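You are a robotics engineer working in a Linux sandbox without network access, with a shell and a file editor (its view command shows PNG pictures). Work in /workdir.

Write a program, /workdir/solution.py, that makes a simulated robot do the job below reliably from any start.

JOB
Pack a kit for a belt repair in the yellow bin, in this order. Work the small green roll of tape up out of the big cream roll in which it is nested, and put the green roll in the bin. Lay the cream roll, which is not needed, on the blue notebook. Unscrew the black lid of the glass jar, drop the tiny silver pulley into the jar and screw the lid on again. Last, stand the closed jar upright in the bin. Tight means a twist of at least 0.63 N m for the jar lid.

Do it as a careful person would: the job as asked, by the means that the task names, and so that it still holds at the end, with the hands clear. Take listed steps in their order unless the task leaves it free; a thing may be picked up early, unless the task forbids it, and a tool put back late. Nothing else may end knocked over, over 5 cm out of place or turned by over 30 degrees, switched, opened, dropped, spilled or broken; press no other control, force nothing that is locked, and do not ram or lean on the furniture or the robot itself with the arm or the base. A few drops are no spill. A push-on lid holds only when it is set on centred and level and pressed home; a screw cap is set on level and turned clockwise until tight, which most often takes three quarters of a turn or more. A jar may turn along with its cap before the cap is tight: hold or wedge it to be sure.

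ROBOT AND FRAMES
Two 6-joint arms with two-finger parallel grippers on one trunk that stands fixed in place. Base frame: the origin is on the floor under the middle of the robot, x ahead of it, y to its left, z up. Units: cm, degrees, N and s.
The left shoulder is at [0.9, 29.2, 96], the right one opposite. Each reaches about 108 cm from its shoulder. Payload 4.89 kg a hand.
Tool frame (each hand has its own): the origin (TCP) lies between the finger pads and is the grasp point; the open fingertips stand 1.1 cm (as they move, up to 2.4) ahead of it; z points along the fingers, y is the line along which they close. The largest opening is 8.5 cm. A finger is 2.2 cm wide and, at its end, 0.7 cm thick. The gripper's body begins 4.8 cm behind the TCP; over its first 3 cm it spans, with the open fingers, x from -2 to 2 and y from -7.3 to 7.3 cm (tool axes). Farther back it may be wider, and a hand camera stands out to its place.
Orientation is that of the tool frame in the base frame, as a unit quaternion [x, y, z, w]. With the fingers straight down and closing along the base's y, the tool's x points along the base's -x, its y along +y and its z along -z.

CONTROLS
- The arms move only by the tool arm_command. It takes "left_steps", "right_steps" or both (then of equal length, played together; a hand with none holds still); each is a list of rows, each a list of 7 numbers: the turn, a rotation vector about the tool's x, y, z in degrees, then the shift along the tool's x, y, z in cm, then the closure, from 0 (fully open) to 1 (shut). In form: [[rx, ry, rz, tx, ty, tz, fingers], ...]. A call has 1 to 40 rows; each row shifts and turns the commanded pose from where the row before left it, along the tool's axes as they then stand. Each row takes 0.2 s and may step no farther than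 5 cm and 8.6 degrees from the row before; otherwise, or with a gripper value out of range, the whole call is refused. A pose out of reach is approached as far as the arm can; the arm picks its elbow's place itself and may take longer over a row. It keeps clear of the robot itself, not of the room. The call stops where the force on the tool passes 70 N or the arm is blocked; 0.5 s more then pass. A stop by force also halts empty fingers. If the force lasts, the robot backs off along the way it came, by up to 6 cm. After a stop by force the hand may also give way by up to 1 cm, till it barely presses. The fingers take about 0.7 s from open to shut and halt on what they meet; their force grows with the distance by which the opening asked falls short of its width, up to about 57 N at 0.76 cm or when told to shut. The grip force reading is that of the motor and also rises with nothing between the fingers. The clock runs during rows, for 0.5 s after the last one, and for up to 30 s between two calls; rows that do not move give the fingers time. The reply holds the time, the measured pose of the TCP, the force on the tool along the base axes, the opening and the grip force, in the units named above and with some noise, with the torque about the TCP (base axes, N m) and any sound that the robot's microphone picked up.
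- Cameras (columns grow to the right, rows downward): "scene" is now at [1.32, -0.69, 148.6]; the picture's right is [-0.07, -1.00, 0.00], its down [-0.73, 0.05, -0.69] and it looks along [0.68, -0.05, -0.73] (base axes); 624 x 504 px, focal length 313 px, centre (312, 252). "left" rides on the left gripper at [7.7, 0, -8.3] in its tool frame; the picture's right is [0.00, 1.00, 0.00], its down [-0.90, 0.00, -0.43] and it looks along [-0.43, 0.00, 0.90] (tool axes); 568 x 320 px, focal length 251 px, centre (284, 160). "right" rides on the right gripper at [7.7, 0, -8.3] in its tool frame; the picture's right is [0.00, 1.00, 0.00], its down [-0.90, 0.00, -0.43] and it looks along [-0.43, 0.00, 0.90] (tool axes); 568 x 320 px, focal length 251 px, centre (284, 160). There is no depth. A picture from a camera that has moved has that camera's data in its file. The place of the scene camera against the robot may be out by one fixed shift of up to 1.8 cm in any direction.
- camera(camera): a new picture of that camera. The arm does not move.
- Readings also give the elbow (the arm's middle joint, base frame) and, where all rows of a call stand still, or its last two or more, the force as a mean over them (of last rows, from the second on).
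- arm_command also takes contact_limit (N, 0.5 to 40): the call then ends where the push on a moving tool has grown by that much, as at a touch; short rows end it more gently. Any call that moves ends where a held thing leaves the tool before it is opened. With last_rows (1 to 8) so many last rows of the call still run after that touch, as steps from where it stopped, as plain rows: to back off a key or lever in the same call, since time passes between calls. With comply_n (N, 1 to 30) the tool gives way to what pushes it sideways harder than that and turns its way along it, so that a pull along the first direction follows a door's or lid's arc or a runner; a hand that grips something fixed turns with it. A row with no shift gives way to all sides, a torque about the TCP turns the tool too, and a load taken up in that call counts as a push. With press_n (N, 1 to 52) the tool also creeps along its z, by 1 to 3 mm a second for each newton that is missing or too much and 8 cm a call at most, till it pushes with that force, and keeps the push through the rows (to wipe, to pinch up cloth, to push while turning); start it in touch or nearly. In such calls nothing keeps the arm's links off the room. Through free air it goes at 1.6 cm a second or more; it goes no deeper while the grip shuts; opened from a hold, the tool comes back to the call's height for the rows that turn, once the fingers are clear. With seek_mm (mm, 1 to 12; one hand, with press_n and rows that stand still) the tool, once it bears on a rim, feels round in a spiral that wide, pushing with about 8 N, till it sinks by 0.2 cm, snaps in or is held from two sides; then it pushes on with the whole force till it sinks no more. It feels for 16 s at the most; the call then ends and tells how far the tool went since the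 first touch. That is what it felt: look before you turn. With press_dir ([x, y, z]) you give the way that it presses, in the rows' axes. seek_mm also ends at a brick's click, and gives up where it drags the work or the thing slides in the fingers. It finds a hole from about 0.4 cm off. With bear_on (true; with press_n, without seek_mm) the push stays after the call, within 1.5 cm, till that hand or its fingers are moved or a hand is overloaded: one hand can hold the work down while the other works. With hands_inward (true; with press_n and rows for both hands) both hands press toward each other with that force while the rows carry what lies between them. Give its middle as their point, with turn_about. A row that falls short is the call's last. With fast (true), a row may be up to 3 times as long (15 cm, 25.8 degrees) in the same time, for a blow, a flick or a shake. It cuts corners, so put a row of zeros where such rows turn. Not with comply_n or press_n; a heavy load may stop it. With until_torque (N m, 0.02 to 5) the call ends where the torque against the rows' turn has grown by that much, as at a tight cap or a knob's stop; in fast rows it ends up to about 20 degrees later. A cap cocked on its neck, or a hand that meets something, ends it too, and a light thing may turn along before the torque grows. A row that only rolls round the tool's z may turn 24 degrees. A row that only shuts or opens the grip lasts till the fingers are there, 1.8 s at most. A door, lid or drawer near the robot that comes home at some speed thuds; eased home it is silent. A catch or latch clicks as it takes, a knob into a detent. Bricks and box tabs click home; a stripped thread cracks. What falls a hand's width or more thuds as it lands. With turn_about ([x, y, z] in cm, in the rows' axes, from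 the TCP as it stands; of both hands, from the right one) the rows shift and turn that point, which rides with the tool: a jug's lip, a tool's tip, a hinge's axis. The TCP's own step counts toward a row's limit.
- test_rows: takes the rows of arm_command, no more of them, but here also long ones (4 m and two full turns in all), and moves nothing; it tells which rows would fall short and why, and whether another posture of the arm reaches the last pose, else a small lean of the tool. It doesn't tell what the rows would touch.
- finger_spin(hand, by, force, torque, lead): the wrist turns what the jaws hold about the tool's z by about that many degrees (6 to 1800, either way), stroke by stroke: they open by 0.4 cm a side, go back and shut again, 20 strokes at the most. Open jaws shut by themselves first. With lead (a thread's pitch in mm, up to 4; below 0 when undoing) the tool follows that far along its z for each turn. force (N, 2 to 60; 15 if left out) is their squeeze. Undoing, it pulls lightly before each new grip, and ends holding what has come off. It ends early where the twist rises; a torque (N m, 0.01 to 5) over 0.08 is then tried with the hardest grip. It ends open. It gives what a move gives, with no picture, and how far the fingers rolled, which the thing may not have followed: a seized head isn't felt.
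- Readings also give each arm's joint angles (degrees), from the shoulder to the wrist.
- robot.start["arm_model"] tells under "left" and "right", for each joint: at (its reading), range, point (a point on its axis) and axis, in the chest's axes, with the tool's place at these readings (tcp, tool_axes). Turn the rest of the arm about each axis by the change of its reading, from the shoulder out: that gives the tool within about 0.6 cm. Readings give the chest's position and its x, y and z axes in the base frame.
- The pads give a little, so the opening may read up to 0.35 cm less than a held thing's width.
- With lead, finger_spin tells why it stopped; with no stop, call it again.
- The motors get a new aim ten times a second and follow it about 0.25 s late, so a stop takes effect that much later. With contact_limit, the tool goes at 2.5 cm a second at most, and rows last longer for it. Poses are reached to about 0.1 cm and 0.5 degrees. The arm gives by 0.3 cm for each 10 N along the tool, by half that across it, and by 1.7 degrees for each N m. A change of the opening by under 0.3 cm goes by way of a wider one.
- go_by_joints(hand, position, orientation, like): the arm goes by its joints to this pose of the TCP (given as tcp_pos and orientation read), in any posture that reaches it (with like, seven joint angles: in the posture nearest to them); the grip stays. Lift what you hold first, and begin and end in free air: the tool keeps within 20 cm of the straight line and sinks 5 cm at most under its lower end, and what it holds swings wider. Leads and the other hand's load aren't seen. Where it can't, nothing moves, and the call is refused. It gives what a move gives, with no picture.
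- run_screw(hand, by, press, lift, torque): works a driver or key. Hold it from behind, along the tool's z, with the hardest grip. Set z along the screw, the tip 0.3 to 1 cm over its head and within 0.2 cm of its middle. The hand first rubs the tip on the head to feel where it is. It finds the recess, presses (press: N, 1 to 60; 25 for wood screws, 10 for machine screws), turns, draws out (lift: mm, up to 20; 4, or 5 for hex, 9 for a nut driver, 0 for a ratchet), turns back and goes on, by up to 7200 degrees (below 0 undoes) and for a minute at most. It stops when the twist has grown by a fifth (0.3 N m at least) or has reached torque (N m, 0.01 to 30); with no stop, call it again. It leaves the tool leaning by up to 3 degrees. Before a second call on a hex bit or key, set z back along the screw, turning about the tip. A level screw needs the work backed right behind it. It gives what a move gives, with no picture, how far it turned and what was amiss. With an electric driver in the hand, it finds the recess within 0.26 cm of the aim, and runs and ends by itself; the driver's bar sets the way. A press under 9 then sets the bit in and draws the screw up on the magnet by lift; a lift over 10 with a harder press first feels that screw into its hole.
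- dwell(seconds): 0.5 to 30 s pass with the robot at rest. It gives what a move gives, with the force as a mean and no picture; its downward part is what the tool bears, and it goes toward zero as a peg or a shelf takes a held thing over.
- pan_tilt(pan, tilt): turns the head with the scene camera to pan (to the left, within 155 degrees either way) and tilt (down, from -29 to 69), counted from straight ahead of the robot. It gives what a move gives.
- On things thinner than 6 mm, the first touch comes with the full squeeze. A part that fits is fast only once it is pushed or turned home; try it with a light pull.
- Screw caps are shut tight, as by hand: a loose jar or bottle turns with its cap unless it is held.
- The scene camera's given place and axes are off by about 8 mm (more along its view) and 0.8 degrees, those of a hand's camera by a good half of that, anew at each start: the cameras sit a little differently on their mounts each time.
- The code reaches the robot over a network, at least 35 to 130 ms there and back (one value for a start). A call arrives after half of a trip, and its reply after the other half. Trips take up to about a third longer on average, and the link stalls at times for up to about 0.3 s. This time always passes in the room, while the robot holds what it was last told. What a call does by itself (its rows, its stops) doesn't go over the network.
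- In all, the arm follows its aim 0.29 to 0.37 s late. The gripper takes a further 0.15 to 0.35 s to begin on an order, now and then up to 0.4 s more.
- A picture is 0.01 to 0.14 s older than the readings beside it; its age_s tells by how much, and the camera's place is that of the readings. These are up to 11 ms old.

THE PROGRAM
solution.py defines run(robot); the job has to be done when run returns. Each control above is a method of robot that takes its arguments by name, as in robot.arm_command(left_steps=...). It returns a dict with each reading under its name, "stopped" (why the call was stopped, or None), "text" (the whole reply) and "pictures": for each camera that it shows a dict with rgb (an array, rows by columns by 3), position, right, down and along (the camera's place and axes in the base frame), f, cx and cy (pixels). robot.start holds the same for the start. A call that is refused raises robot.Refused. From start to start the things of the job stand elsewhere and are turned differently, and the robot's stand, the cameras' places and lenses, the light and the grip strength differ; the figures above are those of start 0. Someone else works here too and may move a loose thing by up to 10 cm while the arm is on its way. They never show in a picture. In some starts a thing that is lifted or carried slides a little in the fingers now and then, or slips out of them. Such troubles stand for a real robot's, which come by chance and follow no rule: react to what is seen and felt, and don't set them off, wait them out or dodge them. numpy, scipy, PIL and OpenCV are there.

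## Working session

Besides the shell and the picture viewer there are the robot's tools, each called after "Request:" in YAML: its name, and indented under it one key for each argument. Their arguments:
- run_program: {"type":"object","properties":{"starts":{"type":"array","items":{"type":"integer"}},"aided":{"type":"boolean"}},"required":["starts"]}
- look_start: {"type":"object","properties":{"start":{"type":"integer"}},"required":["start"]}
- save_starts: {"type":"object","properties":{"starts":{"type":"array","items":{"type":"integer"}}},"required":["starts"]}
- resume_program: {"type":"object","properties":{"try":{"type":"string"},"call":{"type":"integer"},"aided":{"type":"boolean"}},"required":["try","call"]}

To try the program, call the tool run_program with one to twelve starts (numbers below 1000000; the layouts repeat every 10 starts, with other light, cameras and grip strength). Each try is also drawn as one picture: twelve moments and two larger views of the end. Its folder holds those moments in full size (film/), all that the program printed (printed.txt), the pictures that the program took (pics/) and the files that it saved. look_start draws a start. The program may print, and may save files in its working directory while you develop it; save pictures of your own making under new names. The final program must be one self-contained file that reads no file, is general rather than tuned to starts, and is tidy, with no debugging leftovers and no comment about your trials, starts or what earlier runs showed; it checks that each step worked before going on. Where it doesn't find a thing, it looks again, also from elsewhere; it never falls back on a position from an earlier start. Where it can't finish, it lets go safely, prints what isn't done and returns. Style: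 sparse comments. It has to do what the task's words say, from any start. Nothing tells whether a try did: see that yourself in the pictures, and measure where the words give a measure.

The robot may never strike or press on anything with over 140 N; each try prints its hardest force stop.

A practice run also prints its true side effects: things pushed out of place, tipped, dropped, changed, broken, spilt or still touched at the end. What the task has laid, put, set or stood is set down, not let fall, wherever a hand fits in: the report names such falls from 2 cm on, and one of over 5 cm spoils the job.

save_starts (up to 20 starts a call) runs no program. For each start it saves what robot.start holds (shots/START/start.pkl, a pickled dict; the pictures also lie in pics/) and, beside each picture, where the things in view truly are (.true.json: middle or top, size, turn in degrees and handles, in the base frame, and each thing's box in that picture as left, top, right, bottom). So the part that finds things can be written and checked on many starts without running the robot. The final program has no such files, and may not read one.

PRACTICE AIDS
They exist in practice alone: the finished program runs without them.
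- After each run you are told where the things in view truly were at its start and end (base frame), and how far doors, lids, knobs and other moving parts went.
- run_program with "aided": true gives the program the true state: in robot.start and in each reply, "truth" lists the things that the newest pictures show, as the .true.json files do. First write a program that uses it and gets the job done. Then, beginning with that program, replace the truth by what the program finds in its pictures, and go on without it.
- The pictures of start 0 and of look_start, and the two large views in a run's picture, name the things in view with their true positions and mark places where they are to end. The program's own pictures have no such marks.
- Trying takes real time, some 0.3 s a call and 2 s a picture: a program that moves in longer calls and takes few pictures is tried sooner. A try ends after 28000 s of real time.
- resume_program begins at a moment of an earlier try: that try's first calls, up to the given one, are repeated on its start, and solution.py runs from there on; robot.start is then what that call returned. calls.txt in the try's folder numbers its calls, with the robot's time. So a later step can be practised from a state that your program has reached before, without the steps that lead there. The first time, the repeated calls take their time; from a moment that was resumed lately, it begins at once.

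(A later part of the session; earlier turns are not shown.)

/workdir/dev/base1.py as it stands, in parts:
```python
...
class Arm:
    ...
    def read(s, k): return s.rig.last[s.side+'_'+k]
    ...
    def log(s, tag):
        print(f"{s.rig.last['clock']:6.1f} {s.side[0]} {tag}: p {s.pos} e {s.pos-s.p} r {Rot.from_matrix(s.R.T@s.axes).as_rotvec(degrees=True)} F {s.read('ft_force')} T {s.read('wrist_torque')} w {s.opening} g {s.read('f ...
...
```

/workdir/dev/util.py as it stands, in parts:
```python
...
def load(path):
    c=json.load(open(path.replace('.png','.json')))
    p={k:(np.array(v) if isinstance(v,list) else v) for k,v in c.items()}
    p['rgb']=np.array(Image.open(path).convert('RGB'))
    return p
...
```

View /workdir/v/m.png

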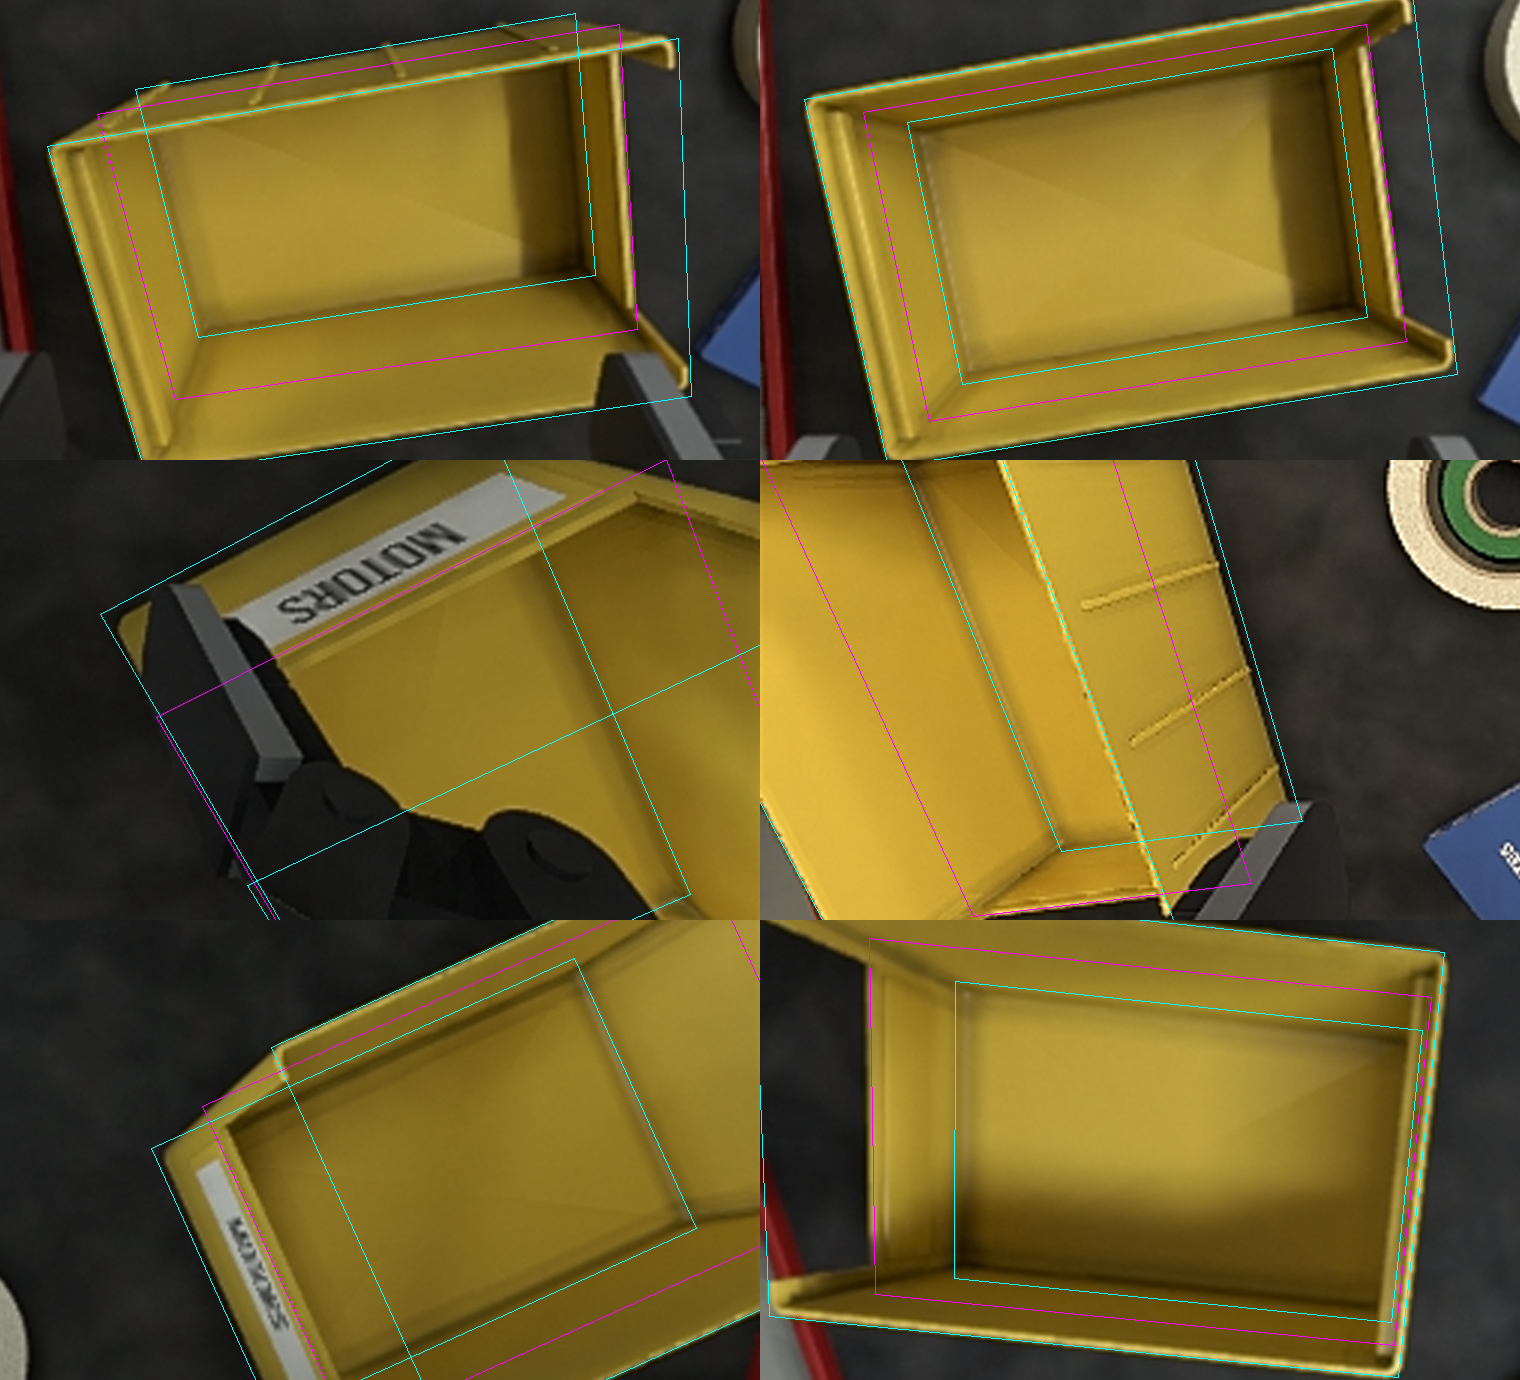

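```bash
cd /workdir/dev && cp p1.py p1_old.py && cp p2.py p2_old.py && cat > p1.py <<'E'
"""Packs a belt repair kit: green roll into the bin, cream roll onto the notebook,
pulley into the jar, closed jar into the bin. Units: cm, degrees, N, N m."""
import copy
import itertools
from collections import namedtuple

import cv2
import numpy as np
from scipy.ndimage import gaussian_filter1d
from scipy.optimize import least_squares
from scipy.spatial.transform import Rotation

MAT = 96.0
TOP_SIZE = np.array([46.0, 68.0])
RADIUS = {"green": 3.1, "cream": 5.6, "jar": 4.0, "lid": 3.4, "pulley": 0.8}
HEIGHT = {"green": 1.9, "cream": 2.5, "jar": 10.1, "lid": 1.5, "pulley": 1.6, "bin": 12.5, "notebook": 1.2}
GREEN_CORE, CREAM_CORE, MOUTH_R, MOUTH_H = 1.93, 4.1, 3.0, 9.8
BIN_HALF, BIN_LIP, BIN_FLOOR = np.array([11.75, 7.5]), 6.5, 0.4
BOOK_HALF = np.array([7.25, 5.0])

OPEN, WRIST = 8.53, 24.2
CAMERA_AT = np.array([7.71, 0.0, -8.27])
CAMERA_AXES = np.array([[0, 1, 0], [-0.9026, 0, -0.4306], [-0.4306, 0, 0.9026]]).T
UP = np.array([0.0, 0.0, 1.0])

Pose = namedtuple("Pose", "place yaw lean")


class Trouble(Exception):
    pass


def point(xy, z):
    return np.array([xy[0], xy[1], z], float)


def heading(angle):
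    a = np.radians(angle)
    return np.stack([np.cos(a), np.sin(a), 0 * a], -1)


def bearing(v):
    return np.degrees(np.arctan2(v[..., 1], v[..., 0]))


def wrap(angle):
    return (angle + 180) % 360 - 180


def distance(a, b):
    return np.hypot(a[..., 0] - b[..., 0], a[..., 1] - b[..., 1])


def turn(vector):
    return Rotation.from_rotvec(vector, degrees=True).as_matrix()


def rotation_vector(matrix):
    return Rotation.from_matrix(matrix).as_rotvec(degrees=True)


def attitude(yaw, lean=0.0):
    """Fingers down, the camera looking toward yaw; lean swings the fingers to the camera's side."""
    return turn([0, 0, yaw]) @ np.diag([-1.0, 1.0, -1.0]) @ turn([0, lean, 0])


def tip_ahead(opening):
    return 2.4 - 1.3 * (opening / OPEN) ** 3


def circle(centre, radius, angles=np.arange(0.0, 360, 15)):
    return centre + np.asarray(radius)[..., None] * heading(angles)


def cylinder(foot, radius, height):
    return np.vstack([circle(foot, radius), circle(foot + UP * height, radius)])


def lattice(xs, ys, zs):
    return np.array(list(itertools.product(xs, ys, zs)), float)


def around(place, reach):
    return np.array([place[:2] - reach, place[:2] + reach])


def grid(area, step, z):
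    xs, ys = (np.arange(area[0][i], area[1][i], step) for i in (0, 1))
    return np.stack(np.meshgrid(xs, ys, [z], indexing="ij"), -1)[:, :, 0]


def inside(points, area):
    return ((points[..., :2] >= area[0]) & (points[..., :2] <= area[1])).all(-1)


E
cat > p2.py <<'E'
def ramp(values, low, high):
    return np.clip((values - low) / (high - low), 0, 1).astype(np.float32)


class View:
    """One picture with its camera, its colour features and the pixels that nothing known hides."""

    def __init__(self, picture, mount=np.zeros(6), opening=None):
        self.given = (np.array(picture["position"], float),
                      np.array([picture[k] for k in ("right", "down", "along")], float).T)
        self.f, self.middle = picture["f"], np.array([picture["cx"], picture["cy"]]) - 0.5
        self.remount(mount)
        r, g, b = cv2.split(cv2.GaussianBlur(picture["rgb"].astype(np.float32), (0, 0), 0.6))
        self.grey = (r + g + b) / 3
        self.red = ramp((r - np.maximum(g, b)) / (r + 25), 0.3, 0.45) * ramp((r - g) / (g - b + 25).clip(1), 1, 1.5)
        self.yellow = ramp((np.minimum(g, 1.1 * r) - b) / (g + 25), 0.3, 0.5) * ramp(r / (g + 1), 0.75, 0.9)
        self.green = ramp((g - np.maximum(r, b)) / (g + 25), 0.08, 0.22)
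        self.blue = ramp((b - np.maximum(r, g)) / (b + 25), 0.15, 0.27)
        self.plain = 1 - np.maximum.reduce([self.red, self.yellow, self.green, self.blue])
        self.pale = self.plain * ramp(self.grey, 85, 135)
        self.shiny = self.plain * ramp(self.grey, 55, 130)
        self.seen = np.ones(self.grey.shape, np.float32)
        if opening is not None:
            self.hide_fingers(opening)

    def remount(self, mount):
        origin, axes = self.given
        self.origin, self.axes = origin + axes @ mount[:3], axes @ turn(mount[3:])

    def paint(self, image, corners, value):
        """Fills the outline of a convex body."""
        ahead = corners[(corners - self.origin) @ self.axes[:, 2] > 0.5]
        if len(ahead) > 2:
            pixels = (self.project(ahead).clip(-4000, 4000) * 8).round().astype(np.int32)
            cv2.fillConvexPoly(image, cv2.convexHull(pixels), value, shift=3)

    def hide_fingers(self, opening):
        tool = self.given[1] @ CAMERA_AXES.T
        tcp = self.given[0] - tool @ CAMERA_AT
        half, tip = opening / 2, tip_ahead(opening) + 0.2
        pad = lattice((-1.3, 1.3), (half - 0.25, half + 1.3), (tip, tip - 4))
        links = np.array([(x, y, z) for x in (-1.5, 1.5) for y, z in
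                          ((half - 0.3, tip - 4), (half + 2.8, tip - 4.5), (7.4, -6.5), (min(half, 2.5), -6.5))])
        for side, part in itertools.product((-1, 1), (pad, links)):
            self.paint(self.seen, tcp + (part * [1, side, 1]) @ tool.T, 0)

    def without(self, bodies):
        view = copy.copy(self)
        view.seen = self.seen.copy()
        for corners in bodies:
            view.paint(view.seen, corners, 0)
        return view

    def project(self, points):
        local = (points - self.origin) @ self.axes
        return self.middle + self.f * local[..., :2] / np.maximum(local[..., 2:], 0.1)

    def on_plane(self, pixels, z):
        rays = (pixels - self.middle) / self.f @ self.axes[:, :2].T + self.axes[:, 2]
        return self.origin + rays * (z - self.origin[2]) / np.minimum(rays[..., 2:], -1e-3)

    def sample(self, points, *images):
        uv = self.project(points).clip(-99, 9999).astype(np.float32)
        return [cv2.remap(image, uv[..., 0], uv[..., 1], cv2.INTER_LINEAR) for image in images]

    def scale(self, place):
        return self.f / np.linalg.norm(place - self.origin)


def correlate(image, kernel):
    return cv2.filter2D(image.astype(np.float32), -1, kernel.astype(np.float32), borderType=cv2.BORDER_CONSTANT)


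def offsets(reach, step):
    n = int(reach / step) + 1
    x, y = np.mgrid[-n:n + 1, -n:n + 1] * step
    return x + 1j * y


def plan_view(views, feature, points):
    """A feature on a level grid, averaged over the views, and where it is seen."""
    total = weight = 0
    for view in views:
        seen, values = view.sample(points, view.seen, getattr(view, feature))
        total, weight = total + seen * values, weight + seen
    return total / np.maximum(weight, 1), weight.clip(0, 1)


def template_mean(plan, template, coverage):
    share = correlate(plan[1], template / template.sum())
    mean = correlate(plan[0], template / template.sum()) / np.maximum(share, 1e-3)
    return np.where(share > coverage, mean, np.nan)


def peak(score, points, area, least):
    score = np.where(inside(points, area), np.nan_to_num(score, nan=-1.0), -1)
    index = np.unravel_index(score.argmax(), score.shape)
    return points[index].copy() if score[index] > least else None


def find_worktop(views):
    """Opposite corners of the red rim round the mat."""
    step, room = 0.3, np.array([[10, -90], [120, 90]])
    points = grid(room, step, MAT + 1.2)
    red, spot = plan_view(views, "red", points), offsets(TOP_SIZE[1] / 2 + 2, step)
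    sides = [half + sign * v for half, v in zip(TOP_SIZE / 2, (spot.real, spot.imag)) for sign in (-1, 1)]
    depth = np.minimum.reduce(sides)
    score = -3 * template_mean(red, (depth > 2.1) & (depth < 6), 0.5)
    score += template_mean(plan_view(views, "yellow", points), depth > 0, 0.5).clip(0, 0.1) * 3
    for side in sides:
        rim = template_mean(red, (side == depth) & (np.abs(depth - 0.4) < 1), 0.15)
        score += np.sqrt(np.nan_to_num(rim).clip(0)) / 4
    middle = peak(score, points, room, 0.45)
    return None if middle is None else around(middle, TOP_SIZE / 2)


def find_ring(views, area, feature, z, inner, outer, least=0.4, step=0.15):
    """Centre of a level ring or disc that stands out in this feature."""
    points = grid(area + [[-outer - 2], [outer + 2]], step, z)
    plan, radius = plan_view(views, feature, points), np.abs(offsets(outer + 2, step))
    beside = (radius < inner - 0.2) | ((radius > outer + 0.7) & (radius < outer + 1.8))
    score = template_mean(plan, (radius >= inner) & (radius < outer), 0.6) - template_mean(plan, beside, 0.4)
    return peak(score, points, area, least)


def find_outline(views, area, z, radius, least=0.45, step=0.12):
    """Centre of a level circle along which the pictures have edges, however faint."""
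    points = grid(area + [[-radius - 1], [radius + 1]], step, z)
    spot = offsets(radius + 0.5, step)
    band = np.exp(-0.5 * ((np.abs(spot) - radius) / step) ** 2)
    band /= band.sum()
    kernel = band * np.exp(-2j * np.angle(spot))
    edges = weight = 0
    for view in views:
        seen, level = view.sample(points, cv2.erode(view.seen, np.ones((5, 5)), borderValue=0), np.log(view.grey + 20))
        along_x, along_y = np.gradient(level, step)
        slope = along_x + 1j * along_y
        edges, weight = edges + (seen > 0.99) * slope ** 2 / (np.abs(slope) ** 2 + 0.15 ** 2), weight + (seen > 0.99)
    score = correlate(edges.real, kernel.real) - correlate(edges.imag, kernel.imag)
    return peak(score / np.maximum(correlate(weight, band), 0.7), points, area, least)


def rim_pixels(view, centre, radius, reach, angles=np.arange(0.0, 360, 4)):
    """Pixels where the picture darkens most steeply outward near a level circle."""
    radii = radius + np.arange(-reach, reach, 0.25 / view.scale(centre))
    seen, grey = view.sample(circle(centre, radii[None, :], angles[:, None]), view.seen, view.grey)
    fall = -gaussian_filter1d(grey, 2.5, axis=1, order=1, mode="nearest")
    best, steepest = fall.argmax(1), fall.max(1)
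    weights = (fall - 0.6 * steepest[:, None]).clip(0) * (np.abs(np.arange(len(radii)) - best[:, None]) < 9)
    found = (weights * radii).sum(1) / (weights.sum(1) + 1e-9)
    good = (seen.min(1) > 0.99) & (best > 2) & (best < len(radii) - 3) & (steepest > 0.3 * np.percentile(steepest, 80))
    return view.project(circle(centre, found, angles))[good]


def fit_mount(views, centres):
    """The camera's true seat on the hand: the one for which all views agree on the cream roll's edge."""
    rims = [rim_pixels(view, centre, RADIUS["cream"], 0.6) for view, centre in zip(views, centres)]
    if min(map(len, rims)) < 40:
        return None

    def misfit(p):
        parts = [p[:6], [3 * (p[8] - RADIUS["cream"]), 0.3 * p[9]]]
        for view, pixels in zip(views, rims):
            view.remount(p[:6])
            off = distance(view.on_plane(pixels, centres[0][2]), p[6:8]) - p[8]
            parts.append(off * view.scale(centres[0]) - p[9])
        return np.concatenate(parts)

    guess = least_squares(misfit, np.r_[np.zeros(6), centres[0][:2], RADIUS["cream"], 0]).x
    fit = least_squares(misfit, guess, loss="soft_l1", f_scale=0.3)
    return fit.x[:6] if np.abs(fit.fun[8:]).mean() < 0.3 else None


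def bin_faces():
    (a, b), top = BIN_HALF, HEIGHT["bin"]
    feet = lattice((0.3 - a, a - 0.3), (0.3 - b, b - 0.3), (0,))
    tops = lattice((-a, a), (-b, b), (top,))
    lip = lattice((-a,), (-b, b), (BIN_LIP,))
    return [np.vstack([feet, lip])] + [np.vstack([feet[k], tops[k]]) for k in ([0, 2], [1, 3], [2, 3])]


def notebook_faces():
    (a, b) = BOOK_HALF
    return [lattice((-a, a), (-b, b), (0.9, HEIGHT["notebook"]))]


def find_solid(views, area, feature, faces, least=0.7):
    """Place and direction on the mat at which a model's outline covers the pixels of its colour."""
    points = grid(area, 0.5, MAT + 1)
    colour, seen = plan_view(views, feature, points)
    blob = correlate(colour, np.abs(offsets(5, 0.5)) < 5) > 150
    if not blob.any():
        return None
    gains = [(2 * getattr(view, feature) - 1) * view.seen for view in views]

    def overlap(p):
        total = 0
        for view, gain in zip(views, gains):
            mask = np.zeros(gain.shape, np.uint8)
            for face in faces:
                view.paint(mask, point(p, MAT) + face @ turn([0, 0, p[2]]).T, 1)
            total += gain[mask > 0].sum() / view.scale(point(middle, MAT)) ** 2
        return total

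    def climb(p, sizes):
        score = overlap(p)
        for size in sizes:
            before = None
            while score != before:
                before = score
                for move in np.vstack([np.eye(3), -np.eye(3)]) * size * [1, 1, 5]:
                    if (tried := overlap(p + move)) > score:
                        p, score = p + move, tried
        return score, p

    middle = points[blob].mean(0)
    starts = sorted((np.array([*middle[:2], angle]) for angle in range(0, 360, 30)), key=overlap)[-4:]
    best = max((climb(p, (2, 0.7)) for p in starts), key=lambda fit: fit[0])[1]
    score, best = max((climb(best + [0, 0, flip], (0.7, 0.25, 0.1)) for flip in (0, 180)), key=lambda fit: fit[0])
    gains = [view.seen for view in views]
    return (point(best, MAT), wrap(best[2])) if score > least * overlap(best) > 0 else None


E
cat > t6.py <<'E'
exec(open('p1.py').read()+open('p2.py').read())
import pickle, json, time
np.set_printoptions(precision=2, suppress=True, linewidth=200)
def data(i): return pickle.load(open(f'../runs/009_start{i}/data.pkl','rb'))
IDS=[20,21,22,23,24,26,27,28,29]
M=pickle.load(open('mounts.pkl','rb'))
mids=np.array([(61,0),(61,-10),(61,0),(66,5),(61,5),(66,-5),(66,5),(61,-10),(61,-5),(66,5)],float)
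def views(i,D,idx): return [View(D[k]['pic'],M[i,D[k]['side']],D[k]['opening']) for k in idx]
def err(p,T,n): return None if p is None else (p[:2]-T[n]['centre'][:2])
if __name__=='__main__':
  for i in IDS:
    D=data(i); area=around(mids[i%10],TOP_SIZE/2)
    for idx in ([0],[7],[0,1],[9],[9,10]):
        V=views(i,D,idx); T=D[idx[-1]]['T']; t=time.time()
        b=find_solid(V,area,'yellow',bin_faces()); n=find_solid(V,area,'blue',notebook_faces()); t1=time.time()-t
        l=find_outline(V,area,106.1,3.4)
        print(i,idx,'bin',b and (err(b[0],T,'parts bin'),round(wrap(b[1]-T['parts bin']['yaw']-90),1)),'book',n and (err(n[0],T,'notebook'),round(wrap(2*(n[1]-T['notebook']['yaw']-90))/2,1)),'lid',err(l,T,'jar lid'),round(t1,1),round(time.time()-t-t1,1))
E
python3 t6.py | sed 's/array//g; s/np.float64//g'
```

```text
20 [0] bin (([ 0.06, -0.18]), (0.8)) book (([-0.56, -0.65]), (-0.2)) lid [  1.04 -23.54] 0.3 0.2
20 [7] bin (([-0.11, -0.15]), (0.2)) book (([-0.5 , -0.62]), (-2.2)) lid [  1.4  -21.62] 0.3 0.2
20 [0, 1] bin (([-0.03, -0.12]), (0.5)) book (([-0.4 , -0.59]), (-0.8)) lid [  1.04 -23.54] 0.5 0.2
20 [9] bin (([ 0.01, -0.41]), (0.2)) book (([-0.4, -0.2]), (-1.5)) lid [-0.04 -0.26] 0.2 0.2
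20 [9, 10] bin (([-0.16, -0.36]), (0.0)) book (([-0.1 , -0.31]), (-0.8)) lid [-0.04 -0.26] 0.3 0.2
21 [0] bin (([-0. , -0.1]), (0.0)) book (([-0.06, -0.58]), (1.0)) lid [  5.4  -20.62] 0.3 0.2
21 [7] bin (([-0.04, -0.1 ]), (0.5)) book (([ 0.27, -0.54]), (1.5)) lid [  6.96 -18.82] 0.3 0.2
21 [0, 1] bin (([ 0.02, -0.17]), (0.0)) book (([ 0.28, -0.59]), (0.2)) lid [  5.4  -20.62] 0.5 0.2
21 [9] bin (([-0.04, -0.43]), (0.5)) book (([ 0.42, -0.34]), (0.5)) lid [-0.   -0.46] 0.3 0.2
21 [9, 10] bin (([ 0.5 , -2.91]), (0.8)) book (([ 0.26, -0.33]), (0.2)) lid [-0.12 -0.1 ] 0.5 0.2
22 [0] bin (([-0.11, -0.08]), (0.0)) book (([ 0.41, -0.02]), (0.2)) lid [-12.98 -31.72] 0.3 0.2
22 [7] bin (([-0.03, -0.08]), (0.0)) book (([ 0.37, -0.06]), (1.0)) lid [-11.78 -33.28] 0.3 0.2
22 [0, 1] bin (([-0.11, -0.15]), (0.0)) book (([ 0.28, -0.16]), (-0.8)) lid [-12.98 -31.72] 0.5 0.2
22 [9] bin (([ 0.13, -0.38]), (0.0)) book (([0.05, 0.01]), (1.0)) lid [-13.1  -25.48] 0.2 0.2
22 [9, 10] bin (([ 0.17, -0.49]), (-0.8)) book (([-0.11, -0.16]), (-0.8)) lid [-0.02  0.08] 0.6 0.2
23 [0] bin (([0.18, 0.07]), (0.2)) book (([ 0.76, -0.34]), (-1.2)) lid [  7.38 -26.2 ] 0.3 0.2
23 [7] bin None book None lid [  2.82 -15.76] 0.0 0.2
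23 [0, 1] bin (([ 0.15, -0.  ]), (0.2)) book (([ 0.54, -0.31]), (-3.2)) lid [  7.74 -26.08] 0.7 0.2
23 [9] bin (([ 0.01, -0.13]), (0.8)) book (([-0.11, -0.45]), (-0.5)) lid [ 0.06 -0.4 ] 0.3 0.2
23 [9, 10] bin (([ 0.43, -0.99]), (121.5)) book (([ 0.03, -0.33]), (-0.5)) lid [ 0.18 -0.4 ] 0.6 0.2
24 [0] bin (([0.06, 0.06]), (0.2)) book (([-0.21, -0.08]), (-0.8)) lid [ -0.32 -25.58] 0.4 0.2
24 [7] bin (([0.03, 0.02]), (0.0)) book (([-0.07,  0.  ]), (0.5)) lid [  1.84 -23.78] 0.3 0.2
24 [0, 1] bin (([ 0.06, -0.01]), (-0.2)) book (([-0.01, -0.06]), (0.8)) lid [  0.28 -24.5 ] 0.6 0.2
24 [9] bin (([ 0.08, -0.05]), (0.0)) book (([-0.18,  0.4 ]), (1.8)) lid [-0.2 -0.5] 0.2 0.1
24 [9, 10] bin (([ 0.99, -1.87]), (-1.5)) book (([-0.16,  0.37]), (-0.5)) lid [-0.2 -0.5] 0.4 0.2
26 [0] bin (([ 0.08, -0.19]), (-0.8)) book (([-0.09,  0.03]), (1.2)) lid [ -6.56 -21.98] 0.2 0.1
26 [7] bin (([ 0.09, -0.1 ]), (-0.2)) book (([-0.41, -0.07]), (-0.8)) lid [ -6.08 -21.26] 0.2 0.1
26 [0, 1] bin (([ 0.02, -0.13]), (-0.2)) book (([-0.25,  0.01]), (0.5)) lid [ -6.44 -21.98] 0.3 0.2
26 [9] bin (([ 0.26, -0.36]), (-0.2)) book (([0.07, 0.01]), (0.5)) lid [-0.2  -0.26] 0.2 0.1
26 [9, 10] bin (([ 0.15, -0.38]), (-0.5)) book (([-0.23,  0.05]), (-0.2)) lid [-0.2  -0.26] 0.3 0.2
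27 [0] bin (([-0.17, -0.11]), (0.0)) book (([ 0.08, -0.08]), (-1.5)) lid [ -8.96 -24.62] 0.2 0.1
27 [7] bin (([ 0.13, -0.11]), (-0.2)) book None lid [ -7.16 -24.02] 0.2 0.1
27 [0, 1] bin (([ 0.03, -0.1 ]), (-0.2)) book None lid [ -8.96 -24.62] 0.4 0.2
27 [9] bin (([ 0.2 , -0.17]), (1.2)) book (([-0.2 , -0.08]), (1.0)) lid [ 0.04 -0.02] 0.2 0.1
27 [9, 10] bin (([ 0.13, -0.2 ]), (0.8)) book (([-0.05, -0.02]), (-0.8)) lid [ 0.04 -0.02] 0.3 0.2
28 [0] bin (([0.24, 0.04]), (0.5)) book (([-0.25, -0.09]), (-1.0)) lid [ -9.36 -29.5 ] 0.3 0.2
28 [7] bin (([ 0.15, -0.07]), (0.8)) book (([-0.38, -0.04]), (0.8)) lid [ -7.32 -30.1 ] 0.2 0.2
28 [0, 1] bin (([0.22, 0.04]), (0.8)) book (([-0.15, -0.05]), (-0.2)) lid [ -9.36 -29.5 ] 0.5 0.2
28 [9] bin (([ 0.01, -0.15]), (0.0)) book (([-0.03, -0.12]), (-1.0)) lid [ -8.64 -22.3 ] 0.3 0.2
28 [9, 10] bin (([ 0.02, -0.1 ]), (0.5)) book (([-0.12,  0.16]), (-1.5)) lid [-0.48 -0.22] 0.5 0.2
29 [0] bin (([0.13, 0.13]), (0.2)) book None lid [  1.5  -25.86] 0.2 0.2
29 [7] bin (([3.24, 0.14]), (0.2)) book (([ 0.18, -0.21]), (-0.5)) lid [ -1.5  -26.34] 0.3 0.1
29 [0, 1] bin (([-0.04,  0.15]), (0.2)) book None lid [-0.3 -2.1] 0.5 0.2
29 [9] bin (([ 0.3, -0.4]), (0.5)) book (([-0.23,  0.05]), (-0.5)) lid [-0.42 -0.18] 0.2 0.1
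29 [9, 10] bin (([-0.16, -0.57]), (-0.8)) book (([-0.04,  0.01]), (-0.5)) lid [-0.3  -0.18] 0.5 0.2
```

```bash
cd /workdir/dev && cat > t7.py <<'E'
exec(open('t6.py').read().split("if __name__")[0])
from PIL import Image
out=[]
for i,k in ((23,7),(29,7),(27,7),(29,0),(23,10),(21,10)):
    D=data(i); v=views(i,D,[k])[0]
    out.append(np.hstack([D[k]['pic']['rgb'],(np.dstack([v.yellow,v.seen*.4,v.blue])*255).astype(np.uint8)]))
im=np.vstack([np.hstack(out[k:k+2]) for k in (0,2,4)])
Image.fromarray(cv2.resize(im,None,fx=.7,fy=.7,interpolation=cv2.INTER_AREA)).save('../v/m.png')
E
python3 t7.py
```

```text
(no output)
```

View /workdir/v/m.png

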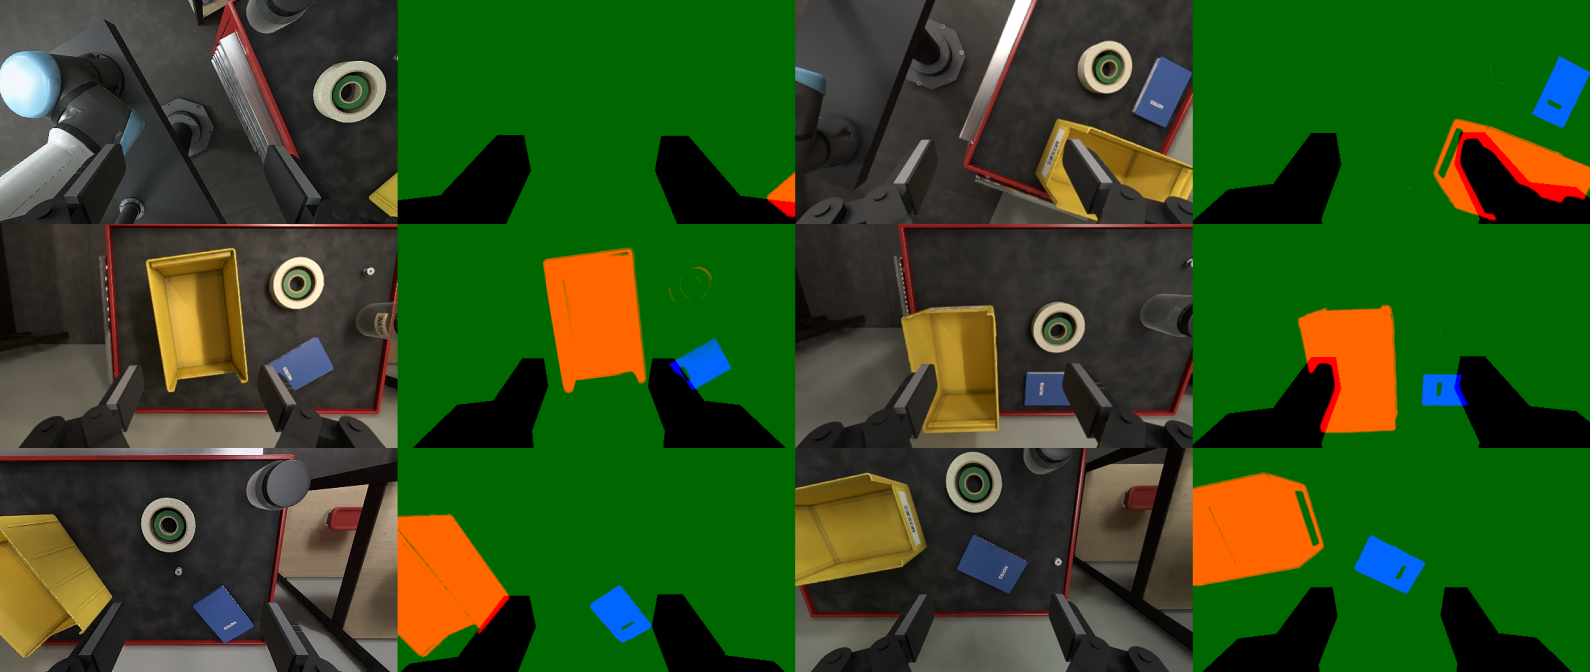

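```bash
cd /workdir/dev && python3 - <<'E'
s=open('p2.py').read()
a=s.index('def find_outline'); b=s.index('def fit_mount')
s=s[:a]+'''def find_outline(views, area, z, radius, smooth=True, least=0.4, step=0.12):
    """Centre of a level circle along which the pictures have edges, however faint."""
    points = grid(area + [[-radius - 1], [radius + 1]], step, z)
    spot = offsets(radius + 0.5, step)
    band = np.exp(-0.5 * ((np.abs(spot) - radius) / step) ** 2)
    band /= band.sum()
    kernel = band * np.exp(-2j * np.angle(spot))
    edges = busy = weight = 0
    for view in views:
        clear = cv2.erode(view.seen, np.ones((5, 5)), borderValue=0)
        seen, level, plain = view.sample(points, clear, np.log(view.grey + 20), view.plain)
        along_x, along_y = np.gradient(level, step)
        slope, seen = along_x + 1j * along_y, seen > 0.99
        edge = seen * slope ** 2 / (np.abs(slope) ** 2 + 0.15 ** 2)
        edges, busy, weight = edges + edge, busy + np.abs(edge) ** 2 + seen * (1 - plain), weight + seen
    score = correlate(edges.real, kernel.real) - correlate(edges.imag, kernel.imag)
    if smooth:
        face = np.abs(spot) < radius - 0.4
        score -= 1.5 * correlate(busy, face / face.sum())
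    return peak(score / np.maximum(correlate(weight, band), 0.7), points, area, least)


def rim_pixels(view, centre, radius, reach, angles=np.arange(0.0, 360, 4)):
    """Pixels of the first clear edge met on the way out across a level circle."""
    pitch = 0.25 / view.scale(centre)
    radii = radius + np.arange(-reach - 4 * pitch, reach + 4 * pitch, pitch)
    seen, grey = view.sample(circle(centre, radii[None, :], angles[:, None]), view.seen, view.grey)
    slope = np.abs(gaussian_filter1d(np.sqrt(grey), 2.5, axis=1, order=1, mode="nearest"))
    before, here, after = slope[:, :-2], slope[:, 1:-1], slope[:, 2:]
    tops = (here > before) & (here >= after) & (here > np.maximum(0.3 * slope.max(1, keepdims=True), 0.02))
    first = np.arange(len(angles)), tops.argmax(1)
    shift = (before - after)[first] / (2 * np.minimum(before - 2 * here + after, -1e-9)[first])
    found = radii[first[1] + 1] + shift.clip(-1, 1) * pitch
    return view.project(circle(centre, found, angles))[tops.any(1) & (seen.min(1) > 0.99)]


def refine_circle(views, centre, radius, reach):
    """The exact centre of a level circle, or None where too little of its edge fits."""
    for _ in range(2):
        rim = np.vstack([view.on_plane(rim_pixels(view, centre, radius, reach), centre[2]) for view in views])
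        if len(rim) < 20:
            return None
        fit = least_squares(lambda p: np.r_[distance(rim, p) - radius - p[2], 2 * p[2]], [*centre[:2], 0],
                            loss="cauchy", f_scale=0.05)
        centre = point(fit.x, centre[2])
    sectors = bearing(rim[np.abs(fit.fun[:-1]) < 0.08] - centre) // 15
    return centre if len(set(sectors)) >= 10 else None


'''+s[b:]
s=s.replace('''    blob = correlate(colour, np.abs(offsets(5, 0.5)) < 5) > 150
    if not blob.any():
        return None
    gains = [(2 * getattr(view, feature) - 1) * view.seen for view in views]
''','''    density = correlate(colour, np.abs(offsets(5, 0.5)) < 5)
    if density.max() < 80:
        return None
    gains = [(2 * binary_fill_holes(getattr(view, feature) > 0.5) - 1) * view.seen for view in views]
''').replace("middle = points[blob].mean(0)","middle = points[density > 0.7 * density.max()].mean(0)")
s=s.replace("for move in np.vstack([np.eye(3), -np.eye(3)]) * size * [1, 1, 5]:","for move in np.vstack([np.eye(3), -np.eye(3)]) @ turn([0, 0, -p[2]]) * size * [1, 1, 5]:")
open('p2.py','w').write(s)
s=open('p1.py').read().replace("from scipy.ndimage import gaussian_filter1d","from scipy.ndimage import binary_fill_holes, gaussian_filter1d"); open('p1.py','w').write(s)
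E
cat > t8.py <<'E'
exec(open('t6.py').read().split("if __name__")[0])
def f(e): return '   None    ' if e is None else '%5.2f %5.2f'%tuple(e)
for i in IDS:
    D=data(i); area=around(mids[i%10],TOP_SIZE/2)
    for side,idx in (('right',range(2,7)),('left',range(11,16))):
        V=[View(D[k]['pic'],opening=D[k]['opening']) for k in idx]
        C=[find_ring([v],area,'pale',98.5,CREAM_CORE,5.6) for v in V]
        m=fit_mount(V,C); print(i,side,None if m is None else m-M[i,side],end=' ')
    print()
    s=''
    for idx in ([0,1],[9],[10],[9,10],[16],[17],[18]):
        V=views(i,D,idx); T=D[idx[-1]]['T']
        l=find_outline(V,area,106.1,3.4); r=None if l is None else refine_circle(V,l,3.4,.5)
        s+=f'{f(err(l,T,"jar lid"))}>{f(err(r,T,"jar lid"))} |'
    print(s)
    s=''
    for idx in ([0],[0,1],[9,10],[8]):
        V=views(i,D,idx); T=D[idx[-1]]['T']
        l=find_ring(V,area,'green',97.9,2,3.1); r=None if l is None else refine_circle(V,l,GREEN_CORE,.25)
        s+=f'{f(err(l,T,"insulating tape"))}>{f(err(r,T,"insulating tape"))} |'
    for idx in ([0,1],[9,10],[9,10,0,1]):
        V=views(i,D,idx); T=D[idx[-1]]['T']
        b=find_solid(V,area,'yellow',bin_faces()); n=find_solid(V,area,'blue',notebook_faces())
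        s+=' B'+(f(err(b[0],T,'parts bin'))+' %.0f'%wrap(b[1]-T['parts bin']['yaw']-90) if b else 'None')+' N'+(f(err(n[0],T,'notebook')) if n else 'None')
    print(s)
E
python3 t8.py
```

```text
20 right [ 0.   -0.   -0.01  0.   -0.01 -0.  ] 20 left [ 0.01 -0.   -0.01  0.   -0.02 -0.  ] 
   None    >   None     |   None    >   None     |   None    >   None     |   None    >   None     |   None    >   None     |   None    >   None     |   None    >   None     |
-0.20 -0.15>-0.18 -0.07 |-0.20 -0.30>-0.18 -0.07 |-0.05 -0.00>-0.06 -0.01 |-0.05 -0.00>-0.07 -0.04 | B-0.07 -0.13 0 N-0.29 -0.64 B-0.25 -0.39 1 N-0.16 -0.28 B-0.16 -0.27 0 N-0.20 -0.29
21 right [ 0.   -0.   -0.01 -0.01 -0.01 -0.  ] 21 left [ 0.    0.   -0.01  0.   -0.01  0.01] 
   None    >   None     |-0.00 -0.34>-0.02 -0.07 |   None    >   None     |-0.12 -0.10>-0.02 -0.07 |   None    >   None     |   None    >   None     |   None    >   None     |
-0.05 -0.15>-0.11 -0.19 |-0.05 -0.15>-0.11 -0.19 |-0.05 -0.15>-0.03 -0.11 |-0.05 -0.00>-0.05 -0.09 | B 0.02 -0.16 0 N 0.08 -0.45 B 0.03 -0.44 0 N 0.50 -0.48 B 0.01 -0.31 0 N 0.22 -0.52
22 right [ 0.    0.   -0.01  0.01 -0.01 -0.01] 22 left [ 0.   -0.   -0.01 -0.   -0.    0.01] 
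   None    >   None     | 0.10  0.08>-0.02  0.06 |-0.14  0.08>-0.10  0.08 |-0.02  0.08>-0.09  0.08 |   None    >   None     |   None    >   None     | 0.10  0.08> 0.17  0.02 |
-0.00 -0.10> 0.01 -0.07 |-0.00 -0.10> 0.01 -0.07 | 0.15  0.05> 0.11 -0.17 |-0.00 -0.10> 0.03 -0.08 | B-0.07 -0.13 0 N 0.22 -0.15 B 0.19 -0.51 -0 N-0.18 -0.11 B 6.49 -0.13 -180 N-0.00 -0.15
23 right [-0.01 -0.   -0.01 -0.01  0.02  0.05] 23 left [ 0.    0.01 -0.01  0.01 -0.01  0.01] 
   None    >   None     | 0.06 -0.40> 0.03  0.17 | 0.18 -0.40> 0.07  0.18 | 0.06 -0.40> 0.05  0.17 |   None    >   None     |   None    >   None     |   None    >   None     |
 0.25  0.10> 0.19  0.10 | 0.25  0.10> 0.17  0.11 |-0.05  0.10>-0.00  0.07 |   None    >   None     | B 0.14  0.06 0 N 0.32 -0.43 B 0.05 -0.15 0 N 0.05 -0.41 B 0.18 -0.07 1 N 0.25 -0.58
24 right [ 0.   -0.    0.01 -0.   -0.01  0.  ] 24 left [ 0.   -0.   -0.01 -0.   -0.01  0.01] 
   None    >   None     |-0.08 -0.02>-0.13 -0.13 |   None    >   None     |-0.08 -0.02>-0.13 -0.13 |   None    >   None     |   None    >   None     |   None    >   None     |
 0.10 -0.05> 0.03 -0.12 | 0.10 -0.05> 0.04 -0.14 |-0.05  0.10>-0.07  0.04 | 0.10  0.10> 0.06  0.02 | B 0.03  0.01 0 N-0.11 -0.07 B-0.02 -0.27 -2 N-0.09  0.23 B 0.05 -0.10 -0 N-0.11  0.11
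26 right [ 0.   -0.   -0.    0.   -0.01  0.  ] 26 left [ 0.01  0.   -0.01  0.   -0.01  0.01] 
   None    >   None     |-0.20 -0.14>-0.07 -0.04 |   None    >   None     |   None    >   None     |   None    >   None     |   None    >   None     |   None    >   None     |
-0.05 -0.00>-0.10  0.13 |-0.05 -0.00>-0.12  0.14 |-0.05 -0.00>-0.05  0.00 |   None    >   None     | B 0.05 -0.16 -0 N-0.19  0.07 B 0.09 -0.33 -0 N-0.09 -0.02 B 0.05 -0.25 -1 N-0.20  0.05
27 right [ 0.   -0.01  0.01 -0.02 -0.01  0.  ] 27 left [ 0.01  0.   -0.01  0.01 -0.02  0.02] 
   None    >   None     | 0.04 -0.02>-0.03 -0.04 | 0.04 -0.14>-0.07 -0.26 | 0.04 -0.14>-0.03 -0.06 |   None    >   None     |   None    >   None     | 0.04 -0.14>-0.03 -0.07 |
-0.05  0.10>-0.08  0.06 |-0.05  0.10>-0.08  0.06 | 0.10 -0.05> 0.05 -0.06 |-0.05  0.10>-0.03  0.01 | B-0.13 -0.11 -0 N 0.15  0.08 B 0.09 -0.23 1 N-0.02  0.05 B 0.02 -0.08 0 N 0.17  0.02
28 right [ 0.   -0.01 -0.   -0.01 -0.01  0.01] 28 left [ 0.   -0.   -0.01 -0.   -0.01  0.01] 
   None    >   None     |-0.00  0.14>-0.10  0.08 |-0.12 -0.22>-0.10  0.06 |   None    >   None     |   None    >   None     |   None    >   None     |   None    >   None     |
 0.10 -0.05> 0.09 -0.02 | 0.10 -0.05> 0.10 -0.02 | 0.10 -0.05> 0.09  0.05 | 0.10 -0.05> 0.11  0.02 | B 0.16  0.04 0 N-0.08 -0.06 B-0.00 -0.02 0 N-0.06  0.17 B 0.08 -0.04 0 N-0.12 -0.01
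29 right [ 0.    0.   -0.01  0.   -0.01  0.02] 29 left [ 0.    0.   -0.01  0.   -0.01  0.  ] 
   None    >   None     |-0.30 -0.18>-0.12 -0.08 |   None    >   None     |   None    >   None     |   None    >   None     |   None    >   None     |   None    >   None     |
-0.10 -0.00> 0.05 -0.01 |-0.10 -0.00> 0.04 -0.00 |-0.25 -0.00>-0.07 -0.06 |   None    >   None     | B-0.12  0.14 0 N 0.21 -0.15 B 0.05 -0.50 -0 N 0.04  0.01 B-0.02 -0.10 -1 N 0.03 -0.09
```

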